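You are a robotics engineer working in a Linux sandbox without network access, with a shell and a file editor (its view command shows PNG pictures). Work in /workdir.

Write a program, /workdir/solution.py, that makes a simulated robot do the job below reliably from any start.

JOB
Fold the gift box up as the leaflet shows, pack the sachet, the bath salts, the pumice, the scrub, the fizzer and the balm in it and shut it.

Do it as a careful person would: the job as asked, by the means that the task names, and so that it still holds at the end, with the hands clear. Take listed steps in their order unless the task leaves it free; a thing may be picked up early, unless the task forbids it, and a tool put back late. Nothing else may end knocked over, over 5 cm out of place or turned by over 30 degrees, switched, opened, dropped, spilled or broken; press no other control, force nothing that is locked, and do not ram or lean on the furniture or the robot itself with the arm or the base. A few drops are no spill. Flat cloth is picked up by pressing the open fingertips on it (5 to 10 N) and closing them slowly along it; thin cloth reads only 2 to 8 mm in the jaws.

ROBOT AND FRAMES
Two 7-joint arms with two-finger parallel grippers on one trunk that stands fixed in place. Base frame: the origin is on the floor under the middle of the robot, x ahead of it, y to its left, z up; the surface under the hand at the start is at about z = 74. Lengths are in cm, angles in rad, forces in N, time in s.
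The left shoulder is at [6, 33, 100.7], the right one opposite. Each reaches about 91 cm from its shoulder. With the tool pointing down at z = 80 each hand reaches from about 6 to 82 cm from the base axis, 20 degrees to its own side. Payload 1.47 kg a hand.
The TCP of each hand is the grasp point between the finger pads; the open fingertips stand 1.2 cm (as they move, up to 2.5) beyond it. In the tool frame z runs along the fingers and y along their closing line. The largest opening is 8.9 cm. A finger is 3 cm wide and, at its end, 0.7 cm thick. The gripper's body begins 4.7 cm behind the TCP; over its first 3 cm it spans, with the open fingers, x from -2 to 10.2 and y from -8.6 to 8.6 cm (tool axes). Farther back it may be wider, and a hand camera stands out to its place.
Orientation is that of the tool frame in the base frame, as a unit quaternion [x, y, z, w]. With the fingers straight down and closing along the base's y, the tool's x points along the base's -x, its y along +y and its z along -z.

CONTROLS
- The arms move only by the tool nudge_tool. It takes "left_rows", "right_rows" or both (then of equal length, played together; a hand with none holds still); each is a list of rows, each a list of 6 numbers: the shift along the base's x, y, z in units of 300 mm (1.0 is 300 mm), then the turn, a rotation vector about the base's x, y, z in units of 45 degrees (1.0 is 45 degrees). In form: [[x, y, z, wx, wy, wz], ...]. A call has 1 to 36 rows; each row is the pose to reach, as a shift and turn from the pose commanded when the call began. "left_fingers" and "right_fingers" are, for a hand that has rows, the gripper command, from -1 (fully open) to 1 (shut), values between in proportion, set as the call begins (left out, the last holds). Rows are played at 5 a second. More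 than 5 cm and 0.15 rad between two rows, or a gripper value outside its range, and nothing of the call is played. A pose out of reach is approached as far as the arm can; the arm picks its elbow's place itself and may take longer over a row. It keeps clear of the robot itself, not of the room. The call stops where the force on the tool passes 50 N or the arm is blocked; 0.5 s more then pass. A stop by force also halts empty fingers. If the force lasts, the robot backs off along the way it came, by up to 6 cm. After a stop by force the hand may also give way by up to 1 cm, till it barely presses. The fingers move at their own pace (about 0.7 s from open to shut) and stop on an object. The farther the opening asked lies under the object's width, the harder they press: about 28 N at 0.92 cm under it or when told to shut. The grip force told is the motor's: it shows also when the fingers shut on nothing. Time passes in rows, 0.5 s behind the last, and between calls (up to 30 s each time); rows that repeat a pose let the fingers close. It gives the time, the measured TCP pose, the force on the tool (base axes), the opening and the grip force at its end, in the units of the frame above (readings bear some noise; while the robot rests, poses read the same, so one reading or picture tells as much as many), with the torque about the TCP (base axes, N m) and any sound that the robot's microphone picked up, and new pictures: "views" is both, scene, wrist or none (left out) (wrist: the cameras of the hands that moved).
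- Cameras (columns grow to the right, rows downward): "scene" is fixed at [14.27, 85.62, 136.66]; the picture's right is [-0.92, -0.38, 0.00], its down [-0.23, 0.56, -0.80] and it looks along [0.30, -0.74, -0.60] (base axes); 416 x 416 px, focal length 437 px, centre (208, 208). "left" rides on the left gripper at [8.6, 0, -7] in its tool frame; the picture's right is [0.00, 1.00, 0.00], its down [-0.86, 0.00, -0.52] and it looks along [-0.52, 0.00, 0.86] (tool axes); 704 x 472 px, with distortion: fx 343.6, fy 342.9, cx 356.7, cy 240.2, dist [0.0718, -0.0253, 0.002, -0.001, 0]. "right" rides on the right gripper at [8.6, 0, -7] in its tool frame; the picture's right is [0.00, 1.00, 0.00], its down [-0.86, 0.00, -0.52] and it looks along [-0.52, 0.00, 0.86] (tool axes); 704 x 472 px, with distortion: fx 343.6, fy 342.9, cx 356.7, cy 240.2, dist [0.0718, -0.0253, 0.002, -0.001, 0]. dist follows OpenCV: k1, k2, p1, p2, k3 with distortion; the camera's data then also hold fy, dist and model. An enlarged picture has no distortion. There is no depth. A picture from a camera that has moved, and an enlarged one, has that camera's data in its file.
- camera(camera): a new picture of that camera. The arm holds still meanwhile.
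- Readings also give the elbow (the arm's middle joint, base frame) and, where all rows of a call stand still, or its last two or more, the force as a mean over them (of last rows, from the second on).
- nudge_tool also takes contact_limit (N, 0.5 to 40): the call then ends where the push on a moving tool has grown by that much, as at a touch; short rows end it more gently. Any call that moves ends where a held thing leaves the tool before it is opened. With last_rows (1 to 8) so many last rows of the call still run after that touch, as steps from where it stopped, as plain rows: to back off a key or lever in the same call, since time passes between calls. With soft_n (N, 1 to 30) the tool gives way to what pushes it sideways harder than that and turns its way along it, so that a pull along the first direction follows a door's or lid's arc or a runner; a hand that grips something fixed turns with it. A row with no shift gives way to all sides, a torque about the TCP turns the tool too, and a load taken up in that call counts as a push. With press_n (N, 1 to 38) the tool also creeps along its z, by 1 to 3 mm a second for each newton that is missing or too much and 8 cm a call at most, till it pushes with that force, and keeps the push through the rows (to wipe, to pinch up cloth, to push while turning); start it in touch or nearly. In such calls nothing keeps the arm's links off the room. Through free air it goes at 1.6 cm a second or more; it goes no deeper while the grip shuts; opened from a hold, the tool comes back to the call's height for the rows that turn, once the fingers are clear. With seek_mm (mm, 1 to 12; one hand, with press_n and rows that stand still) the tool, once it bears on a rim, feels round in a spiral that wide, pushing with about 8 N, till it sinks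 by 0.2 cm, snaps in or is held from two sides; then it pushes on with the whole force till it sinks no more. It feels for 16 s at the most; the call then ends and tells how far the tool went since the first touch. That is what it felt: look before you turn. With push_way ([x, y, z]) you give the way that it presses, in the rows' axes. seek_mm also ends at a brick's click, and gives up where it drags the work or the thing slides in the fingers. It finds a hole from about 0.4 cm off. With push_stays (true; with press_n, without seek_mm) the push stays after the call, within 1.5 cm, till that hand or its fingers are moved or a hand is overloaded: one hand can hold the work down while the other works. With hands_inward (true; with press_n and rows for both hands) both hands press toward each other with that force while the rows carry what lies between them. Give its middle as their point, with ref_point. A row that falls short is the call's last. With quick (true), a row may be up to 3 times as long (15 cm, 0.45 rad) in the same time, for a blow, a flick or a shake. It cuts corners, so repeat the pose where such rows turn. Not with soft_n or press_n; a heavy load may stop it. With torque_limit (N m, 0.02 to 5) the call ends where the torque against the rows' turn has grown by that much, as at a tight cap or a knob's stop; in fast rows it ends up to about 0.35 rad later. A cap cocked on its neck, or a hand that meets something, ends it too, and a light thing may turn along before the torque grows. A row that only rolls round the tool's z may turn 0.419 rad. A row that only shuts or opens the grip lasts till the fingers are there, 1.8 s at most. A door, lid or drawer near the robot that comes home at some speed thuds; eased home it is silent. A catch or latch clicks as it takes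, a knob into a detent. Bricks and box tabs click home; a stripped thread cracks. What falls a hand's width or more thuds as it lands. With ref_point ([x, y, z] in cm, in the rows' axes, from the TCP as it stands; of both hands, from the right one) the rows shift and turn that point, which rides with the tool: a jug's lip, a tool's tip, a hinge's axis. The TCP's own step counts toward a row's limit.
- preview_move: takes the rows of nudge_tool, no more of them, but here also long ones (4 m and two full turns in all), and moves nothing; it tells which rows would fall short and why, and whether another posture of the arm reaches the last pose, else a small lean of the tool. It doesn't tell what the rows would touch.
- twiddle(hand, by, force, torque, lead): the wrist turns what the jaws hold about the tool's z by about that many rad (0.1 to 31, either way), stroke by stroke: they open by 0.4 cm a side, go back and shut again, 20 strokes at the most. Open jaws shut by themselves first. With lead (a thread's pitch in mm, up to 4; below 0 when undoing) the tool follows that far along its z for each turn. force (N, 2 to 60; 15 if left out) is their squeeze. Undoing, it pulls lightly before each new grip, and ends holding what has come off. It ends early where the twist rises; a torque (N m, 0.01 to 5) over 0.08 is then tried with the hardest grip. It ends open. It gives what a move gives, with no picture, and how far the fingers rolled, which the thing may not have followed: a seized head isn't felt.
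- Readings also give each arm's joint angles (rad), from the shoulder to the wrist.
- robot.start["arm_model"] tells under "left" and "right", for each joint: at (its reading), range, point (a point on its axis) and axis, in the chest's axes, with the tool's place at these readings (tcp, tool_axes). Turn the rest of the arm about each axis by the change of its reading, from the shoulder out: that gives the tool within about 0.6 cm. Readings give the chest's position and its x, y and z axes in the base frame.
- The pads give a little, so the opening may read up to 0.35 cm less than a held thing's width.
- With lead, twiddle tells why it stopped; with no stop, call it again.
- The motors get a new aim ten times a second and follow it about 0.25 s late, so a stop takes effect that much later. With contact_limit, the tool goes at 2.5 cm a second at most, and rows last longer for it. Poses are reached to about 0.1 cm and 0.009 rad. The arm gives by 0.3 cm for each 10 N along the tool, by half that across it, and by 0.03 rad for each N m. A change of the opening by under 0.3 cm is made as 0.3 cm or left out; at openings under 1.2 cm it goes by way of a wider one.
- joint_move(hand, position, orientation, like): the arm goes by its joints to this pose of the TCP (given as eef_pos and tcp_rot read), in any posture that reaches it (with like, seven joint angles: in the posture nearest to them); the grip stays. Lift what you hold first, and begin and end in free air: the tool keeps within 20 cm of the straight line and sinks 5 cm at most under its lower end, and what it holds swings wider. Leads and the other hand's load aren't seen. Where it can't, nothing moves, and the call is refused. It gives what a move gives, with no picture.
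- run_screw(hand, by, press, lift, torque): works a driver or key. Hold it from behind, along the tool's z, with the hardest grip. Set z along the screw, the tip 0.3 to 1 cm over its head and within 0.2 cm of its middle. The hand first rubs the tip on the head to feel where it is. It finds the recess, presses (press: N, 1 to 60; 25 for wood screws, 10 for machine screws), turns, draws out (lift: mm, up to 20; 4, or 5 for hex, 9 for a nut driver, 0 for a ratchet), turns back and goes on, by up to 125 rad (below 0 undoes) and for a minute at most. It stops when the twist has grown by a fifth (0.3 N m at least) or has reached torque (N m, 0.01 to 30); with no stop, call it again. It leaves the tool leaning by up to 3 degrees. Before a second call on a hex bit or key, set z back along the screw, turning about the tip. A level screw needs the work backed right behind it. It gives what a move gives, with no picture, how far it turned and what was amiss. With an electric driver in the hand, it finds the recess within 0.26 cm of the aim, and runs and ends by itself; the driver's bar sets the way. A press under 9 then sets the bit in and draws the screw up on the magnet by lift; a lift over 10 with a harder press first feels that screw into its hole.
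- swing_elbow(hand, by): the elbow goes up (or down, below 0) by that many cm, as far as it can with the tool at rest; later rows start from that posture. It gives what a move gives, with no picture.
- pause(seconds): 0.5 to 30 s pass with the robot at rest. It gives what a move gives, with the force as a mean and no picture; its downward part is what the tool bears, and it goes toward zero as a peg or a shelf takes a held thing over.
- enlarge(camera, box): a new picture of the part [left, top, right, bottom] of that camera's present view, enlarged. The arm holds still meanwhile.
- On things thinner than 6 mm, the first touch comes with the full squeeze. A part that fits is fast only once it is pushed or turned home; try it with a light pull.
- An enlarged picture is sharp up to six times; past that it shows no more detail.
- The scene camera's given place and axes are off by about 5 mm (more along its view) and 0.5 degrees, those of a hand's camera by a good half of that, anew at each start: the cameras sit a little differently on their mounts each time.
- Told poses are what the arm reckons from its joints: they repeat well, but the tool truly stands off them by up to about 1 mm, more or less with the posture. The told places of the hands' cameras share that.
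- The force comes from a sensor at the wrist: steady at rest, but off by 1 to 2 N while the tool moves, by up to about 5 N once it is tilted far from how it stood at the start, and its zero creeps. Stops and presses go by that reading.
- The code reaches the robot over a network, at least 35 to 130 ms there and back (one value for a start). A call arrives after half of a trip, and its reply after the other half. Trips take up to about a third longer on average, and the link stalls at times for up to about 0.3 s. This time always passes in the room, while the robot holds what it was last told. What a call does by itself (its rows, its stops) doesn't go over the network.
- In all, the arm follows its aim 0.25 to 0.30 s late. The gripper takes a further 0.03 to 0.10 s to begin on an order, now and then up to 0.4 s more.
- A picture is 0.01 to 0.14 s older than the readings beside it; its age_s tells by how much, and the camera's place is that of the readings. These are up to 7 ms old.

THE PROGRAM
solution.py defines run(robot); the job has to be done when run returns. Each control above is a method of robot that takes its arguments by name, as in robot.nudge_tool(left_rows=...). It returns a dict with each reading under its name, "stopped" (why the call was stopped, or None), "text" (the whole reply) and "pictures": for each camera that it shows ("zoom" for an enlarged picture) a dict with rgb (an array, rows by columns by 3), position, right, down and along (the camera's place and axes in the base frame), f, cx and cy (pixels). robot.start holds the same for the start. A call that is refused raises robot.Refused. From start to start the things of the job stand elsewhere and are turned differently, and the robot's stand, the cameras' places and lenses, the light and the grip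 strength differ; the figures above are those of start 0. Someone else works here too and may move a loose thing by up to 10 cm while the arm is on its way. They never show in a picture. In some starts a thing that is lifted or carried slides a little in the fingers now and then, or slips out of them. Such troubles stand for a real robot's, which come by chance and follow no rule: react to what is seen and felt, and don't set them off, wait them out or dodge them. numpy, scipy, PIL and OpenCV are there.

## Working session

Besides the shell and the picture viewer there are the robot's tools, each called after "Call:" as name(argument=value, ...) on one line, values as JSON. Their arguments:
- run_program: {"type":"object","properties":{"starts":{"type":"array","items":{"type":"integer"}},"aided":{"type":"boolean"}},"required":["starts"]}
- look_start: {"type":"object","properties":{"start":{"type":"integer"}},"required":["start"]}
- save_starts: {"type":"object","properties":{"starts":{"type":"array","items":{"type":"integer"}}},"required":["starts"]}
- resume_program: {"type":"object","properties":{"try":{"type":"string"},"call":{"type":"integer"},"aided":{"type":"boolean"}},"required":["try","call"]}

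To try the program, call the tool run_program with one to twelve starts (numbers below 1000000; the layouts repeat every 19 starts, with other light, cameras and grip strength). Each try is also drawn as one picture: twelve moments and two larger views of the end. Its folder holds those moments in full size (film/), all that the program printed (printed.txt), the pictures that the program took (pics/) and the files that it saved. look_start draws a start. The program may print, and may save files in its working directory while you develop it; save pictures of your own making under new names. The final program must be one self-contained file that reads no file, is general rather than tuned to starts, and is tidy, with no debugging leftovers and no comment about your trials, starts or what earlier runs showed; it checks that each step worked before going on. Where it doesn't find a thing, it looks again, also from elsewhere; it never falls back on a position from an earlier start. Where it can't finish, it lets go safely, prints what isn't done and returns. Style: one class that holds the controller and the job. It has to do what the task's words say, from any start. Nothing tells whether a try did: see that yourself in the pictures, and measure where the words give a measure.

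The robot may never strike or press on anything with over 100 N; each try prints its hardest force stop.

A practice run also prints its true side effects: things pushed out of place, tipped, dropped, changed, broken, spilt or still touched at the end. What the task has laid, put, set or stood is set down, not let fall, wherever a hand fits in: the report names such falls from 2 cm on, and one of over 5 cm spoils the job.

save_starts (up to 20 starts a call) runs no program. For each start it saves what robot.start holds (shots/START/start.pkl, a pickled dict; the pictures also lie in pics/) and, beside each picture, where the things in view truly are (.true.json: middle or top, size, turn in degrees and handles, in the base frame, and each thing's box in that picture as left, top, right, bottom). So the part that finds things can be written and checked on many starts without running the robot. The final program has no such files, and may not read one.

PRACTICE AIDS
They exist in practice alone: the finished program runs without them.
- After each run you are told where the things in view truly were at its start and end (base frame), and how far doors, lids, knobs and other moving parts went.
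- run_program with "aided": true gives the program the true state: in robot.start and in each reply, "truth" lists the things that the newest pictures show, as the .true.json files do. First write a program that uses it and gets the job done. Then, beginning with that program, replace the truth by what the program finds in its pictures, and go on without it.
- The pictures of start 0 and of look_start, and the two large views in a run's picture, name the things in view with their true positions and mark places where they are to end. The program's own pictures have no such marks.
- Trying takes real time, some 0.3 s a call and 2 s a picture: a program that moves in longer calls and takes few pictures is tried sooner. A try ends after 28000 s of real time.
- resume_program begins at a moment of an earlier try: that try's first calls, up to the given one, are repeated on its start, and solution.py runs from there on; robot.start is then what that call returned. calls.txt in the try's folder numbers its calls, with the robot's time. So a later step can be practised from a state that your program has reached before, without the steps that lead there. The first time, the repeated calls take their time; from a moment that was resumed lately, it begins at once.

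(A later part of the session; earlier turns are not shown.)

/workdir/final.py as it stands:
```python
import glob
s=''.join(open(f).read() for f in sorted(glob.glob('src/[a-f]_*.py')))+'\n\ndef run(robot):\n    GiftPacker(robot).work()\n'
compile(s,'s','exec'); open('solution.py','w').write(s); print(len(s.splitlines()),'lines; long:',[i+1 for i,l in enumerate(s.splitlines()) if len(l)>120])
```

Call:
run_program(starts=[273,256,259,260,262,264,265], aided=true)

```text
start 273: the program ran to its end; ended at 1208 s after 746 calls; force stops 0; side effects: none; picture: runs/093_start273/film.png
truly, at the start (base frame, cm): gift box middle [42.4, 7.2, 74.1], turned -6.0 degrees; sachet middle [46.4, -22.9, 75.6], turned 9.0 degrees; gift box inside top [42.4, 7.3, 74.3], turned -6.0 degrees; bath salts middle [56.4, -39.7, 75.7], turned 0.0 degrees; pumice middle [47.0, -31.7, 75.5], turned 5.0 degrees; scrub middle [47.8, -40.4, 75.6], turned -3.0 degrees; fizzer middle [55.1, -22.1, 75.6], turned 5.0 degrees; balm middle [55.7, -30.9, 75.4], turned 15.0 degrees; gift box front wall middle [41.3, -3.4, 74.1], turned to -0.0 degrees (shut 90.0, open 0.0); gift box right side middle [54.4, 6.0, 74.1], turned to 0.0 degrees (shut 90.0, open 0.0); gift box wall top middle [41.0, -6.1, 74.1], turned to -0.0 degrees (shut 90.0, open 0.0); gift box right front ear middle [53.3, -4.7, 74.1], turned to -0.0 degrees (shut 90.0, open 0.0); gift box inner wall middle [40.8, -8.8, 74.1], turned to 0.0 degrees (shut 90.0, open 0.0); gift box leaflet middle [70.1, 10.2, 87.3], turned -98.0 degrees; gift box back wall middle [43.4, 17.7, 74.1], turned to -0.0 degrees (shut 90.0, open 0.0); gift box right back ear middle [55.4, 16.4, 74.1], turned to 0.0 degrees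 (shut 90.0, open 0.0)
truly, at the end (base frame, cm): gift box middle [43.1, 18.6, 74.1], turned 0.0 degrees; gift box inside top [43.1, 18.8, 74.3], turned 0.0 degrees; gift box wall top middle [43.1, 10.8, 79.0], turned to 82.4 degrees (shut 90.0, open 0.0); gift box right front ear middle [49.8, 10.7, 76.6], turned to 89.6 degrees (shut 90.0, open 0.0); gift box front wall middle [43.0, 10.4, 76.6], turned to 89.5 degrees (shut 90.0, open 0.0); gift box lid flap middle [43.1, 11.4, 76.9], turned to 88.1 degrees (shut 90.0, open 0.0); gift box inner wall middle [43.1, 11.1, 76.7], turned to 98.1 degrees (shut 90.0, open 0.0); gift box lid middle [43.1, 19.1, 78.9], turned to 90.6 degrees (shut 90.0, open 0.0); gift box leaflet middle [70.1, 10.2, 87.3], turned -98.0 degrees; gift box right lid wing middle [51.9, 18.8, 77.1], turned to 101.2 degrees (shut 90.0, open 0.0); gift box right side middle [52.8, 18.6, 76.6], turned to 89.1 degrees (shut 90.0, open 0.0); gift box left lid wing middle [34.2, 18.9, 77.1], turned to 99.8 degrees (shut 90.0, open 0.0); gift box left side middle [33.4, 18.6, 76.6], turned to 90.0 degrees (shut 90.0, open 0.0); gift box right back ear middle [50.1, 26.4, 76.6], turned to 89.5 degrees (shut 90.0, open 0.0); gift box back wall middle [43.1, 26.8, 76.6], turned to 89.5 degrees (shut 90.0, open 0.0); pink toiletry tray middle [51.4, -31.3, 74.6], turned 5.0 degrees
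truly, parts that move: gift box front wall turns from 90 (shut) to 0 (open) degrees: -0 at the start, -0 to 90.6 on the way, 89.5 at the end; gift box right side turns from 90 (shut) to 0 (open) degrees: 0 at the start, 0 to 146.5 on the way, 89.1 at the end; gift box wall top turns from 90 (shut) to 0 (open) degrees: -0 at the start, -0 to 98.2 on the way, 82.4 at the end; gift box right front ear turns from 90 (shut) to 0 (open) degrees: -0 at the start, -27.9 to 144.2 on the way, 89.6 at the end; gift box inner wall turns from 90 (shut) to 0 (open) degrees: 0 at the start, 0 to 109.2 on the way, 98.1 at the end; gift box back wall turns from 90 (shut) to 0 (open) degrees: -0 at the start, -0.7 to 90.6 on the way, 89.5 at the end; gift box right back ear turns from 90 (shut) to 0 (open) degrees: 0 at the start, -27.9 to 144.4 on the way, 89.5 at the end; gift box lid turns from 90 (shut) to 0 (open) degrees: 0 at the start, 0 to 90.6 on the way, 90.6 at the end
the near wall: the edge of the near wall slipped off the pad
the near wall: the edge of the near wall slipped off the pad
done 746 1208.0

start 256: the program ran to its end; ended at 1218 s after 758 calls; force stops 0; side effects: none; picture: runs/093_start256/film.png
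truly, at the start (base frame, cm): gift box middle [52.3, 18.1, 74.1], turned 7.0 degrees; sachet middle [51.5, -19.3, 75.6], turned 84.0 degrees; gift box inside top [52.2, 18.3, 74.3], turned 7.0 degrees; bath salts middle [70.3, -13.8, 75.7], turned 75.0 degrees; pumice middle [60.2, -20.9, 75.5], turned 80.0 degrees; scrub middle [68.9, -22.3, 75.6], turned 72.0 degrees; fizzer middle [53.0, -10.7, 75.6], turned 80.0 degrees; balm middle [61.6, -12.2, 75.4], turned 90.0 degrees; gift box back wall middle [51.0, 28.6, 74.1], turned to -0.0 degrees (shut 90.0, open 0.0); gift box left side middle [40.3, 16.6, 74.1], turned to 0.0 degrees (shut 90.0, open 0.0); gift box front wall middle [53.6, 7.6, 74.1], turned to -0.0 degrees (shut 90.0, open 0.0); gift box right side middle [64.2, 19.6, 74.1], turned to 0.0 degrees (shut 90.0, open 0.0); gift box left back ear middle [39.0, 27.1, 74.1], turned to 0.0 degrees (shut 90.0, open 0.0); gift box wall top middle [53.9, 4.9, 74.1], turned to -0.0 degrees (shut 90.0, open 0.0); gift box right back ear middle [62.9, 30.0, 74.1], turned to 0.0 degrees (shut 90.0, open 0.0); gift box left front ear middle [41.6, 6.0, 74.1], turned to -0.0 degrees (shut 90.0, open 0.0)
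truly, at the end (base frame, cm): gift box middle [43.2, 18.6, 74.1], turned 0.0 degrees; gift box inside top [43.2, 18.8, 74.3], turned 0.0 degrees; gift box wall top middle [43.2, 10.7, 79.0], turned to 81.8 degrees (shut 90.0, open 0.0); gift box right front ear middle [50.0, 10.7, 76.6], turned to 89.6 degrees (shut 90.0, open 0.0); gift box front wall middle [43.2, 10.4, 76.6], turned to 89.5 degrees (shut 90.0, open 0.0); gift box lid flap middle [43.2, 11.4, 77.0], turned to 88.0 degrees (shut 90.0, open 0.0); gift box inner wall middle [43.2, 11.1, 76.7], turned to 98.6 degrees (shut 90.0, open 0.0); gift box lid middle [43.2, 19.1, 78.9], turned to 90.7 degrees (shut 90.0, open 0.0); gift box right lid wing middle [52.1, 18.8, 77.1], turned to 101.2 degrees (shut 90.0, open 0.0); gift box right side middle [52.9, 18.5, 76.6], turned to 89.1 degrees (shut 90.0, open 0.0); pink toiletry tray middle [60.9, -16.6, 74.6], turned 80.0 degrees; gift box left lid wing middle [34.4, 18.9, 77.1], turned to 101.0 degrees (shut 90.0, open 0.0); gift box left side middle [33.6, 18.6, 76.6], turned to 90.2 degrees (shut 90.0, open 0.0); gift box right back ear middle [50.3, 26.4, 76.6], turned to 89.5 degrees (shut 90.0, open 0.0); gift box back wall middle [43.3, 26.8, 76.6], turned to 89.3 degrees (shut 90.0, open 0.0); gift box leaflet middle [80.7, 18.3, 87.3], turned -88.0 degrees
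truly, parts that move: gift box back wall turns from 90 (shut) to 0 (open) degrees: -0 at the start, -0 to 90.6 on the way, 89.3 at the end; gift box left side turns from 90 (shut) to 0 (open) degrees: 0 at the start, 0 to 154.8 on the way, 90.2 at the end; gift box front wall turns from 90 (shut) to 0 (open) degrees: -0 at the start, -0 to 90.6 on the way, 89.5 at the end; gift box right side turns from 90 (shut) to 0 (open) degrees: 0 at the start, 0 to 145.1 on the way, 89.1 at the end; gift box left back ear turns from 90 (shut) to 0 (open) degrees: 0 at the start, -59.1 to 146.6 on the way, 89.5 at the end; gift box wall top turns from 90 (shut) to 0 (open) degrees: -0 at the start, -0 to 98.6 on the way, 81.8 at the end; gift box right back ear turns from 90 (shut) to 0 (open) degrees: 0 at the start, -24.9 to 146 on the way, 89.5 at the end; gift box left front ear turns from 90 (shut) to 0 (open) degrees: -0 at the start, -59.1 to 148.6 on the way, 89.6 at the end
the near wall: the edge of the near wall slipped off the pad
packing the pumice: stopped in row 3 (right hand): the held thing left the tool; the commanded pose is now the measured one
done 758 1217.6

start 259: the program ran to its end; ended at 1096 s after 667 calls; force stops 0; side effects: none; picture: runs/093_start259/film.png
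truly, at the start (base frame, cm): gift box middle [46.7, 19.7, 74.1], turned 5.0 degrees; sachet middle [30.1, -23.6, 75.6], turned 75.0 degrees; gift box inside top [46.7, 19.9, 74.3], turned 5.0 degrees; bath salts middle [49.5, -21.4, 75.7], turned 66.0 degrees; pumice middle [38.3, -26.7, 75.5], turned 71.0 degrees; scrub middle [46.7, -29.5, 75.6], turned 63.0 degrees; fizzer middle [33.0, -15.4, 75.6], turned 71.0 degrees; balm middle [41.3, -18.4, 75.4], turned 81.0 degrees; gift box inner wall middle [48.1, 3.7, 74.1], turned to -0.0 degrees (shut 90.0, open 0.0); gift box wall top middle [47.8, 6.4, 74.1], turned to -0.0 degrees (shut 90.0, open 0.0); gift box front wall middle [47.6, 9.1, 74.1], turned to -0.0 degrees (shut 90.0, open 0.0); pink toiletry tray middle [39.8, -22.6, 74.6], turned 71.0 degrees; gift box left front ear middle [35.6, 7.9, 74.1], turned to -0.0 degrees (shut 90.0, open 0.0); gift box right front ear middle [59.6, 10.0, 74.1], turned to -0.0 degrees (shut 90.0, open 0.0); gift box leaflet middle [72.8, 9.5, 87.3], turned -85.0 degrees; gift box left side middle [34.7, 18.6, 74.1], turned to 0.0 degrees (shut 90.0, open 0.0)
truly, at the end (base frame, cm): gift box middle [43.1, 18.5, 74.1], turned 0.0 degrees; gift box inside top [43.1, 18.6, 74.3], turned 0.0 degrees; gift box wall top middle [43.1, 10.6, 79.0], turned to 82.3 degrees (shut 90.0, open 0.0); gift box right front ear middle [49.9, 10.6, 76.6], turned to 89.6 degrees (shut 90.0, open 0.0); gift box front wall middle [43.1, 10.3, 76.6], turned to 89.5 degrees (shut 90.0, open 0.0); gift box lid flap middle [43.1, 11.3, 77.0], turned to 87.7 degrees (shut 90.0, open 0.0); gift box inner wall middle [43.1, 10.9, 76.7], turned to 98.1 degrees (shut 90.0, open 0.0); gift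 box lid middle [43.1, 19.0, 78.9], turned to 90.9 degrees (shut 90.0, open 0.0); gift box right lid wing middle [52.0, 18.7, 77.1], turned to 100.8 degrees (shut 90.0, open 0.0); gift box right side middle [52.8, 18.5, 76.6], turned to 89.1 degrees (shut 90.0, open 0.0); gift box leaflet middle [72.8, 9.5, 87.3], turned -85.0 degrees; gift box left lid wing middle [34.1, 18.7, 77.1], turned to 96.9 degrees (shut 90.0, open 0.0); gift box left side middle [33.5, 18.5, 76.6], turned to 90.0 degrees (shut 90.0, open 0.0); pink toiletry tray middle [39.8, -22.6, 74.6], turned 71.0 degrees; gift box right back ear middle [50.1, 26.3, 76.6], turned to 89.5 degrees (shut 90.0, open 0.0); gift box back wall middle [43.1, 26.6, 76.6], turned to 89.1 degrees (shut 90.0, open 0.0)
truly, parts that move: gift box inner wall turns from 90 (shut) to 0 (open) degrees: -0 at the start, -0 to 110.2 on the way, 98.1 at the end; gift box wall top turns from 90 (shut) to 0 (open) degrees: -0 at the start, -0 to 98.5 on the way, 82.3 at the end; gift box front wall turns from 90 (shut) to 0 (open) degrees: -0 at the start, -0 to 90.5 on the way, 89.5 at the end; gift box left front ear turns from 90 (shut) to 0 (open) degrees: -0 at the start, -55.7 to 147.8 on the way, 89.6 at the end; gift box right front ear turns from 90 (shut) to 0 (open) degrees: -0 at the start, -27.9 to 144 on the way, 89.6 at the end; gift box left side turns from 90 (shut) to 0 (open) degrees: 0 at the start, 0 to 153.7 on the way, 90 at the end; gift box lid turns from 90 (shut) to 0 (open) degrees: 0 at the start, 0 to 90.9 on the way, 90.9 at the end; gift box back wall turns from 90 (shut) to 0 (open) degrees: -0 at the start, -0 to 90.6 on the way, 89.1 at the end
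done 667 1095.6

start 260: the program ran to its end; ended at 1115 s after 673 calls; force stops 0; side effects: none; picture: runs/093_start260/film.png
truly, at the start (base frame, cm): gift box middle [53.7, 25.8, 74.1], turned -23.0 degrees; sachet middle [57.9, -7.2, 75.6], turned -8.0 degrees; gift box inside top [53.7, 26.0, 74.3], turned -23.0 degrees; bath salts middle [62.7, -26.2, 75.7], turned -17.0 degrees; pumice middle [55.9, -15.8, 75.5], turned -12.0 degrees; scrub middle [54.2, -24.4, 75.6], turned -20.0 degrees; fizzer middle [66.5, -9.0, 75.6], turned -12.0 degrees; balm middle [64.6, -17.6, 75.4], turned -2.0 degrees; gift box inner wall middle [47.5, 11.0, 74.1], turned to -0.0 degrees (shut 90.0, open 0.0); gift box wall top middle [48.5, 13.5, 74.1], turned to -0.0 degrees (shut 90.0, open 0.0); gift box front wall middle [49.6, 16.0, 74.1], turned to -0.0 degrees (shut 90.0, open 0.0); gift box left front ear middle [38.4, 20.5, 74.1], turned to -0.0 degrees (shut 90.0, open 0.0); gift box right front ear middle [60.6, 11.2, 74.1], turned to -0.0 degrees (shut 90.0, open 0.0); gift box left side middle [42.5, 30.5, 74.1], turned to 0.0 degrees (shut 90.0, open 0.0); gift box right side middle [64.8, 21.1, 74.1], turned to 0.0 degrees (shut 90.0, open 0.0); gift box back wall middle [57.7, 35.6, 74.1], turned to -0.0 degrees (shut 90.0, open 0.0)
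truly, at the end (base frame, cm): gift box middle [48.1, 14.5, 74.1], turned 0.0 degrees; gift box inside top [48.1, 14.7, 74.3], turned 0.0 degrees; gift box wall top middle [48.1, 6.7, 79.0], turned to 81.9 degrees (shut 90.0, open 0.0); gift box right front ear middle [54.9, 6.7, 76.6], turned to 89.6 degrees (shut 90.0, open 0.0); gift box front wall middle [48.1, 6.3, 76.6], turned to 89.5 degrees (shut 90.0, open 0.0); gift box lid flap middle [48.1, 7.4, 77.0], turned to 87.6 degrees (shut 90.0, open 0.0); gift box inner wall middle [48.1, 7.0, 76.7], turned to 98.6 degrees (shut 90.0, open 0.0); pink toiletry tray middle [60.2, -16.7, 74.6], turned -12.0 degrees; gift box lid middle [48.1, 15.1, 78.9], turned to 91.0 degrees (shut 90.0, open 0.0); gift box right lid wing middle [57.0, 14.8, 77.1], turned to 100.9 degrees (shut 90.0, open 0.0); gift box right side middle [57.8, 14.5, 76.6], turned to 89.1 degrees (shut 90.0, open 0.0); gift box left lid wing middle [39.3, 14.8, 77.1], turned to 101.1 degrees (shut 90.0, open 0.0); gift box left side middle [38.5, 14.6, 76.6], turned to 90.0 degrees (shut 90.0, open 0.0); gift box right back ear middle [55.1, 22.3, 76.6], turned to 89.5 degrees (shut 90.0, open 0.0); gift box back wall middle [48.2, 22.7, 76.6], turned to 89.1 degrees (shut 90.0, open 0.0); gift box leaflet middle [86.9, 19.2, 87.3], turned -97.0 degrees
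truly, parts that move: gift box inner wall turns from 90 (shut) to 0 (open) degrees: -0 at the start, -0 to 109.8 on the way, 98.6 at the end; gift box wall top turns from 90 (shut) to 0 (open) degrees: -0 at the start, -0 to 97.9 on the way, 81.9 at the end; gift box front wall turns from 90 (shut) to 0 (open) degrees: -0 at the start, -0 to 90.5 on the way, 89.5 at the end; gift box left front ear turns from 90 (shut) to 0 (open) degrees: -0 at the start, -65.8 to 147.3 on the way, 89.6 at the end; gift box right front ear turns from 90 (shut) to 0 (open) degrees: -0 at the start, -27.9 to 144.6 on the way, 89.6 at the end; gift box left side turns from 90 (shut) to 0 (open) degrees: 0 at the start, 0 to 156.8 on the way, 90 at the end; gift box right side turns from 90 (shut) to 0 (open) degrees: 0 at the start, 0 to 146.6 on the way, 89.1 at the end; gift box back wall turns from 90 (shut) to 0 (open) degrees: -0 at the start, -0.5 to 90.6 on the way, 89.1 at the end
done 673 1114.7

start 262: the program ran to its end; ended at 1072 s after 673 calls; force stops 0; side effects: none; picture: runs/093_start262/film.png
truly, at the start (base frame, cm): gift box middle [52.5, 15.0, 74.1], turned 14.0 degrees; sachet middle [43.9, -18.4, 75.6], turned 67.0 degrees; gift box inside top [52.5, 15.2, 74.3], turned 14.0 degrees; bath salts middle [63.4, -18.7, 75.7], turned 58.0 degrees; pumice middle [51.6, -22.5, 75.5], turned 63.0 degrees; scrub middle [59.5, -26.4, 75.6], turned 55.0 degrees; fizzer middle [47.8, -10.6, 75.6], turned 63.0 degrees; balm middle [55.6, -14.7, 75.4], turned 73.0 degrees; gift box front wall middle [55.1, 4.8, 74.1], turned to -0.0 degrees (shut 90.0, open 0.0); gift box left side middle [40.8, 12.1, 74.1], turned to 0.0 degrees (shut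 90.0, open 0.0); gift box left front ear middle [43.5, 1.7, 74.1], turned to -0.0 degrees (shut 90.0, open 0.0); gift box wall top middle [55.8, 2.1, 74.1], turned to -0.0 degrees (shut 90.0, open 0.0); gift box inner wall middle [56.4, -0.5, 74.1], turned to 0.0 degrees (shut 90.0, open 0.0); pink toiletry tray middle [53.6, -18.6, 74.6], turned 63.0 degrees; gift box back wall middle [50.0, 25.3, 74.1], turned to -0.0 degrees (shut 90.0, open 0.0); gift box left back ear middle [38.3, 22.3, 74.1], turned to 0.0 degrees (shut 90.0, open 0.0)
truly, at the end (base frame, cm): gift box middle [43.1, 18.6, 74.1], turned 0.0 degrees; gift box inside top [43.1, 18.7, 74.3], turned 0.0 degrees; gift box wall top middle [43.1, 10.7, 79.0], turned to 81.9 degrees (shut 90.0, open 0.0); gift box right front ear middle [49.9, 10.7, 76.6], turned to 89.6 degrees (shut 90.0, open 0.0); gift box front wall middle [43.1, 10.4, 76.6], turned to 89.5 degrees (shut 90.0, open 0.0); gift box lid flap middle [43.1, 11.4, 77.0], turned to 88.1 degrees (shut 90.0, open 0.0); gift box inner wall middle [43.1, 11.0, 76.7], turned to 98.6 degrees (shut 90.0, open 0.0); gift box lid middle [43.1, 19.1, 78.9], turned to 90.5 degrees (shut 90.0, open 0.0); gift box right lid wing middle [52.0, 18.8, 77.1], turned to 101.2 degrees (shut 90.0, open 0.0); gift box right side middle [52.8, 18.6, 76.6], turned to 89.1 degrees (shut 90.0, open 0.0); pink toiletry tray middle [53.6, -18.6, 74.6], turned 63.0 degrees; gift box left lid wing middle [34.3, 18.8, 77.1], turned to 100.8 degrees (shut 90.0, open 0.0); gift box left side middle [33.5, 18.5, 76.6], turned to 90.0 degrees (shut 90.0, open 0.0); gift box right back ear middle [50.1, 26.4, 76.6], turned to 89.5 degrees (shut 90.0, open 0.0); gift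 box back wall middle [43.1, 26.7, 76.6], turned to 89.5 degrees (shut 90.0, open 0.0); gift box leaflet middle [82.9, 11.7, 87.3], turned -88.0 degrees
truly, parts that move: gift box front wall turns from 90 (shut) to 0 (open) degrees: -0 at the start, -0 to 90.6 on the way, 89.5 at the end; gift box left side turns from 90 (shut) to 0 (open) degrees: 0 at the start, 0 to 154.8 on the way, 90 at the end; gift box left front ear turns from 90 (shut) to 0 (open) degrees: -0 at the start, -59.2 to 149.3 on the way, 89.6 at the end; gift box wall top turns from 90 (shut) to 0 (open) degrees: -0 at the start, -0 to 98.5 on the way, 81.9 at the end; gift box inner wall turns from 90 (shut) to 0 (open) degrees: 0 at the start, 0 to 109.8 on the way, 98.6 at the end; gift box back wall turns from 90 (shut) to 0 (open) degrees: -0 at the start, -0 to 90.6 on the way, 89.5 at the end; gift box left back ear turns from 90 (shut) to 0 (open) degrees: 0 at the start, -59.1 to 148.2 on the way, 89.6 at the end; gift box lid turns from 90 (shut) to 0 (open) degrees: 0 at the start, 0 to 90.5 on the way, 90.5 at the end
packing the pumice: the jaws have missed it
done 673 1072.0

start 264: the program ran to its end; ended at 1065 s after 667 calls; force stops 0; side effects: none; picture: runs/093_start264/film.png
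truly, at the start (base frame, cm): gift box middle [42.9, 12.2, 74.1], turned 18.0 degrees; sachet middle [34.7, -20.5, 75.6], turned 13.0 degrees; gift box inside top [42.8, 12.4, 74.3], turned 18.0 degrees; bath salts middle [45.8, -36.6, 75.7], turned 4.0 degrees; pumice middle [35.9, -29.2, 75.5], turned 9.0 degrees; scrub middle [37.3, -37.9, 75.6], turned 1.0 degrees; fizzer middle [43.3, -19.2, 75.6], turned 9.0 degrees; balm middle [44.6, -27.9, 75.4], turned 19.0 degrees; pink toiletry tray middle [40.2, -28.6, 74.6], turned 9.0 degrees; gift box wall top middle [46.9, -0.5, 74.1], turned to -0.0 degrees (shut 90.0, open 0.0); gift box front wall middle [46.1, 2.1, 74.1], turned to -0.0 degrees (shut 90.0, open 0.0); gift box inner wall middle [47.7, -3.0, 74.1], turned to 0.0 degrees (shut 90.0, open 0.0); gift box left front ear middle [34.6, -1.7, 74.1], turned to -0.0 degrees (shut 90.0, open 0.0); gift box right front ear middle [57.6, 5.6, 74.1], turned to -0.0 degrees (shut 90.0, open 0.0); gift box leaflet middle [73.4, -3.0, 87.3], turned -98.0 degrees; gift box left side middle [31.4, 8.5, 74.1], turned to 0.0 degrees (shut 90.0, open 0.0)
truly, at the end (base frame, cm): gift box middle [43.1, 18.6, 74.1], turned 0.0 degrees; gift box inside top [43.1, 18.8, 74.3], turned 0.0 degrees; gift box wall top middle [43.0, 10.8, 79.0], turned to 81.1 degrees (shut 90.0, open 0.0); gift box right front ear middle [49.8, 10.8, 76.6], turned to 89.6 degrees (shut 90.0, open 0.0); gift box front wall middle [43.0, 10.5, 76.6], turned to 89.5 degrees (shut 90.0, open 0.0); gift box lid flap middle [43.0, 11.6, 77.0], turned to 87.4 degrees (shut 90.0, open 0.0); gift box inner wall middle [43.0, 11.2, 76.7], turned to 98.6 degrees (shut 90.0, open 0.0); gift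 box lid middle [43.1, 19.3, 78.9], turned to 91.8 degrees (shut 90.0, open 0.0); gift box right lid wing middle [51.9, 18.9, 77.1], turned to 101.0 degrees (shut 90.0, open 0.0); gift box right side middle [52.8, 18.6, 76.6], turned to 89.2 degrees (shut 90.0, open 0.0); gift box leaflet middle [73.4, -3.0, 87.3], turned -98.0 degrees; gift box left lid wing middle [34.0, 19.0, 77.1], turned to 93.5 degrees (shut 90.0, open 0.0); gift box left side middle [33.4, 18.7, 76.6], turned to 90.0 degrees (shut 90.0, open 0.0); gift box right back ear middle [50.1, 26.5, 76.6], turned to 89.4 degrees (shut 90.0, open 0.0); gift box back wall middle [43.1, 26.9, 76.6], turned to 88.2 degrees (shut 90.0, open 0.0); pink toiletry tray middle [40.2, -28.6, 74.6], turned 9.0 degrees
truly, parts that move: gift box wall top turns from 90 (shut) to 0 (open) degrees: -0 at the start, -0 to 98.2 on the way, 81.1 at the end; gift box front wall turns from 90 (shut) to 0 (open) degrees: -0 at the start, -0 to 90.5 on the way, 89.5 at the end; gift box inner wall turns from 90 (shut) to 0 (open) degrees: 0 at the start, 0 to 110 on the way, 98.6 at the end; gift box left front ear turns from 90 (shut) to 0 (open) degrees: -0 at the start, -57.7 to 148.9 on the way, 89.6 at the end; gift box right front ear turns from 90 (shut) to 0 (open) degrees: -0 at the start, -27.9 to 144.4 on the way, 89.6 at the end; gift box left side turns from 90 (shut) to 0 (open) degrees: 0 at the start, 0 to 154.3 on the way, 90 at the end; gift box lid turns from 90 (shut) to 0 (open) degrees: 0 at the start, 0 to 91.8 on the way, 91.8 at the end; gift box back wall turns from 90 (shut) to 0 (open) degrees: -0 at the start, -0 to 90.6 on the way, 88.2 at the end
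done 667 1064.8

start 265: the program ran to its end; ended at 1004 s after 609 calls; force stops 0; side effects: none; picture: runs/093_start265/film.png
truly, at the start (base frame, cm): gift box middle [42.1, 22.1, 74.1], turned 5.0 degrees; sachet middle [61.7, -12.1, 75.6], turned -85.0 degrees; gift box inside top [42.1, 22.3, 74.3], turned 5.0 degrees; bath salts middle [44.2, -20.8, 75.7], turned -94.0 degrees; pumice middle [52.9, -12.0, 75.5], turned -89.0 degrees; scrub middle [44.1, -12.2, 75.6], turned -97.0 degrees; fizzer middle [61.8, -20.8, 75.6], turned -89.0 degrees; balm middle [53.0, -20.8, 75.4], turned -79.0 degrees; gift box front wall middle [43.1, 11.6, 74.1], turned to -0.0 degrees (shut 90.0, open 0.0); gift box wall top middle [43.3, 8.9, 74.1], turned to -0.0 degrees (shut 90.0, open 0.0); gift box inner wall middle [43.6, 6.2, 74.1], turned to 0.0 degrees (shut 90.0, open 0.0); gift box right side middle [54.1, 23.2, 74.1], turned to 0.0 degrees (shut 90.0, open 0.0); gift box left side middle [30.1, 21.0, 74.1], turned to 0.0 degrees (shut 90.0, open 0.0); gift box right front ear middle [55.1, 12.5, 74.1], turned to -0.0 degrees (shut 90.0, open 0.0); gift box left front ear middle [31.1, 10.3, 74.1], turned to -0.0 degrees (shut 90.0, open 0.0); gift box back wall middle [41.1, 32.7, 74.1], turned to -0.0 degrees (shut 90.0, open 0.0)
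truly, at the end (base frame, cm): gift box middle [43.2, 18.5, 74.1], turned -1.0 degrees; gift box inside top [43.2, 18.7, 74.3], turned -1.0 degrees; gift box wall top middle [43.1, 10.7, 79.0], turned to 81.7 degrees (shut 90.0, open 0.0); gift box right front ear middle [49.9, 10.6, 76.6], turned to 89.6 degrees (shut 90.0, open 0.0); gift box front wall middle [43.1, 10.4, 76.6], turned to 89.5 degrees (shut 90.0, open 0.0); gift box lid flap middle [43.1, 11.4, 77.0], turned to 87.1 degrees (shut 90.0, open 0.0); gift box inner wall middle [43.1, 11.0, 76.7], turned to 98.7 degrees (shut 90.0, open 0.0); gift box lid middle [43.2, 19.1, 78.9], turned to 91.4 degrees (shut 90.0, open 0.0); gift box right lid wing middle [52.1, 18.8, 77.1], turned to 100.8 degrees (shut 90.0, open 0.0); gift box right side middle [52.9, 18.4, 76.6], turned to 89.2 degrees (shut 90.0, open 0.0); pink toiletry tray middle [52.9, -16.4, 74.6], turned -89.0 degrees; gift box left lid wing middle [34.3, 18.9, 77.1], turned to 100.9 degrees (shut 90.0, open 0.0); gift box left side middle [33.6, 18.6, 76.6], turned to 90.2 degrees (shut 90.0, open 0.0); gift box right back ear middle [50.3, 26.3, 76.6], turned to 89.5 degrees (shut 90.0, open 0.0); gift box back wall middle [43.3, 26.7, 76.6], turned to 88.6 degrees (shut 90.0, open 0.0); gift box leaflet middle [70.1, 26.1, 87.3], turned -90.0 degrees
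truly, parts that move: gift box front wall turns from 90 (shut) to 0 (open) degrees: -0 at the start, -0 to 90.6 on the way, 89.5 at the end; gift box wall top turns from 90 (shut) to 0 (open) degrees: -0 at the start, -0 to 97.5 on the way, 81.7 at the end; gift box inner wall turns from 90 (shut) to 0 (open) degrees: 0 at the start, 0 to 109.7 on the way, 98.7 at the end; gift box right side turns from 90 (shut) to 0 (open) degrees: 0 at the start, 0 to 146.5 on the way, 89.2 at the end; gift box left side turns from 90 (shut) to 0 (open) degrees: 0 at the start, 0 to 156.2 on the way, 90.2 at the end; gift box right front ear turns from 90 (shut) to 0 (open) degrees: -0 at the start, -27.9 to 144.9 on the way, 89.6 at the end; gift box left front ear turns from 90 (shut) to 0 (open) degrees: -0 at the start, -64 to 148.1 on the way, 89.6 at the end; gift box back wall turns from 90 (shut) to 0 (open) degrees: -0 at the start, -0 to 90.6 on the way, 88.6 at the end
done 609 1003.5
```

```bash
cd /workdir && python3 final.py && wc -l solution.py && python3 -m py_compile solution.py && sed -n 1,200p solution.py
```

```text
1380 lines; long: []
1380 solution.py
"""Fold the gift box, pack the six toiletries into it and shut it.

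Lengths are in cm and angles in degrees. The box frame has its origin on the table under the middle of the
base panel, x pointing away from the robot and y toward the lid. Every crease is folded past its final
angle and held, since card springs back, and every step is checked by fitting a model of the card to the
hand cameras' pictures.
"""
import contextlib
import math
from collections import namedtuple

import cv2
import numpy as np
from scipy.spatial.transform import Rotation

TABLE = 74.0
CARD = 0.3
SHOULDER = {'left': np.array([6.0, 33.0]), 'right': np.array([6.0, -33.0])}
HOME = np.array([40, -6, TABLE + 30])
OPEN = 8.89
PAD = 0.6
LENS = (8.6, 0, -7)
NEAR, FAR = -1, 1
SIDE = {NEAR: 'near', FAR: 'far'}


def vec(*values):
    return np.array(values, float)


def sin(angle):
    return math.sin(math.radians(angle))


def cos(angle):
    return math.cos(math.radians(angle))


def wrap(angle, period=360):
    return (angle + period / 2) % period - period / 2


def turn(axis, angle):
    return cv2.Rodrigues(vec(*axis) * math.radians(angle))[0]


def yawed(angle):
    return turn((0, 0, 1), angle)


def spin_between(first, last):
    return Rotation.from_matrix(last[1] @ first[1].T).as_rotvec(degrees=True)


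def between(first, last, count):
    """Evenly spaced poses (place, orientation) from one pose on to another."""
    return [(first[0] + (last[0] - first[0]) * t, turn(spin_between(first, last), t) @ first[1])
            for t in np.arange(1, count + 1) / count]


def tool(camera, lean=0, toward=0):
    """Fingers down with the hand camera at the azimuth `camera`, then the wrist leant `toward` an azimuth."""
    return turn((-sin(toward), cos(toward), 0), lean) @ yawed(camera) @ np.diag([1.0, -1, -1])


def downward(camera):
    """The orientation in which the hand camera, at this azimuth, looks straight down."""
    return tool(camera, 31, camera + 180)


def pointing(way, camera):
    """Fingers along `way`, with the hand camera as nearly toward `camera` as it can be."""
    z = vec(*way) / np.linalg.norm(way)
    y = np.cross(z, camera)
    y /= np.linalg.norm(y)
    return np.column_stack([np.cross(y, z), y, z])


def tips(opening=0.0):
    """The point between the fingertips, in the tool frame; they swing on arcs as the jaws close."""
    return vec(0, 0, math.sqrt(5.5 ** 2 - (opening / 2 - 0.9) ** 2) - 3.0)


def fingertip(rot, side, opening=0.0, back=False):
    """The end of the pad, or of the back, of the finger that lies toward `side`."""
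    return tips(opening) + (0, np.sign(rot[:, 1] @ side) * (opening / 2 + PAD * back), 0)


def girth(rot, way, opening=0.0):
    """How far the fingertips' corners stand out along a direction from the point between them."""
    return 1.6 * abs(rot[:, 0] @ way) + (PAD + opening / 2) * abs(rot[:, 1] @ way)


def blank_panels():
    """The flat blank: name -> (parent, point on the crease, direction away from it, convex outline)."""
    def band(y0, y1, half0, half1):
        return [(-half0, y0), (half0, y0), (half1, y1), (-half1, y1)]

    panels = {'base': (None, (0, 0), (0, 1), band(-8.15, 8.15, 9.65, 9.65)),
              'front wall': ('base', (0, -8.15), (0, -1), band(-8.15, -12.95, 9.85, 9.85)),
              'wall top': ('front wall', (0, -12.95), (0, -1), band(-12.95, -13.65, 9.6, 9.6)),
              'inner wall': ('wall top', (0, -13.65), (0, -1), band(-13.65, -18.35, 9.4, 9.1)),
              'back wall': ('base', (0, 8.15), (0, 1), band(8.15, 12.95, 9.7, 9.7)),
              'lid': ('back wall', (0, 12.95), (0, 1), band(12.95, 28.3, 9.2, 9.2)),
              'flap': ('lid', (0, 28.3), (0, 1), band(28.3, 32.3, 8.6, 7.5))}
    for k, side in SIDE.items():
        wall = side + ' wall'
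        panels[wall] = ('base', (9.65 * k, 0), (k, 0),
                        [(9.65 * k, -7.85), (14.47 * k, -7.85), (14.47 * k, 7.85), (9.65 * k, 7.85)])
        for end, e, tip in (('front', -1, 13.9), ('back', 1, 13.4)):
            ear = [(10, 7.85), (14.3, 7.85), (14.3, tip - 2), (13.3, tip), (10, tip)]
            panels[f'{side} {end} ear'] = (wall, (0, 7.8 * e), (0, e), [(x * k, y * e) for x, y in ear])
        wing = [(9.18 + d, 13.6 + 0.27 * d * d) for d in range(5)] + [(13.2, 26.2), (9.18, 27.7)]
        panels[side + ' wing'] = ('lid', (9.18 * k, 0), (k, 0), [(x * k, y) for x, y in wing])
    return panels


PANELS = blank_panels()
FOOTPRINT = (10, 16, 14, 20)
FRONT = ('front wall', 'wall top', 'inner wall')
LID = ('back wall', 'lid', 'flap')
Item = namedtuple('Item', 'length width tint slot')
Blob = namedtuple('Blob', 'place heading brightness on_edge', defaults=(0, False))
# The tint is (log red / green, log blue / green); the slot is the item's place in the box frame.
ITEMS = {'sachet': Item(5.6, 3.8, (0.18, 0.4), (0.2, -2.5)),
         'bath salts': Item(5.8, 3.0, (-0.36, 0.2), (-0.3, 3.4)),
         'pumice': Item(4.2, 4.2, (-0.08, -0.03), (5.2, 3.1)),
         'scrub': Item(4.2, 4.2, (-0.08, -0.03), (-5.2, -2.4)),
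         'fizzer': Item(3.8, 3.8, (0.48, 0.22), (5.4, -2.8)),
         'balm': Item(3.6, 3.6, (0.06, -0.85), (-5.5, 3.4))}
GRID = np.dstack([*np.mgrid[0:110, -60:90], np.full((110, 150), TABLE)])


class GiftPacker:
    def __init__(self, robot):
        self.robot = robot
        self.reading = robot.start
        self.bias = {hand: vec(0, 0, 0) for hand in SHOULDER}
        self.aim = {hand: self.pose_of(hand) for hand in SHOULDER}
        self.box = {**dict.fromkeys(PANELS, 0.0), 'x': 0.0, 'y': 0.0, 'yaw': 0.0}
        self.busy = set()
        self.clicks = 0
        self.outcomes = []
        self.items = {}
        self.strayed = set()
        self.load = None
        self.build_model()

    # Moving the hands

    def call(self, control, **arguments):
        reply = getattr(self.robot, control)(**arguments)
        if 'left_eef_pos' in reply:
            self.reading = reply
        self.clicks += str(reply.get('heard')).count('click')
        return reply

    def pose_of(self, hand):
        place, quaternion = self.reading[hand + '_eef_pos'], self.reading[hand + '_tcp_rot']
        return place - self.bias[hand], Rotation.from_quat(quaternion).as_matrix()

    def sync(self, hand):
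        self.aim[hand] = self.pose_of(hand)

    def at(self, point, rot, offset=tips()):
        """The pose that puts `offset` of the tool on a point of the box frame, with `rot` in the box frame."""
        axes = yawed(self.box['yaw'])
        return vec(self.box['x'], self.box['y'], TABLE) + axes @ (vec(*point) - rot @ offset), axes @ rot

    def local(self, point):
        return yawed(-self.box['yaw']) @ (point - vec(self.box['x'], self.box['y'], TABLE))

    def viewing(self, x, y, height, rot):
        """The pose that puts the hand camera at this offset from the box, along the robot's own axes."""
        return vec(self.box['x'] + x, self.box['y'] + y, TABLE + height) - rot @ LENS, rot

    def where(self, hand, offset=tips()):
        place, rot = self.pose_of(hand)
        return self.local(place + rot @ offset)

    def force(self, hand):
        """The force on the tool in the box frame."""
        force = self.reading.get(hand + '_mean force', self.reading[hand + '_contact_force'])
        return yawed(-self.box['yaw']) @ force

    def eased(self, hand, point, rot):
        """The orientation, leant toward or away from the shoulder as far as the arm's reach asks for."""
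        x, y, _ = self.local(vec(*SHOULDER[hand], TABLE)) - vec(*point) + 27 * rot[:, 2]
        distance = math.hypot(x, y)
        excess = np.clip(distance - np.clip(distance, 26, 68), -9, 13)
        return turn((-y / distance, x / distance, 0), math.degrees(math.asin(excess / 27))) @ rot

    def move(self, hand, poses, opening=None, step=3.0, hold=1, **options):
        """Go through the poses in straight lines and rest for `hold` rows; tells if a touch ended the move."""
        path = [self.aim[hand]]
        for pose in poses:
            count = max(np.linalg.norm(pose[0] - path[-1][0]) / step, np.linalg.norm(spin_between(path[-1], pose)) / 8)
            path += between(path[-1], pose, max(1, math.ceil(count)))
        path = path[1:] + path[-1:] * hold
        if opening is not None:
```

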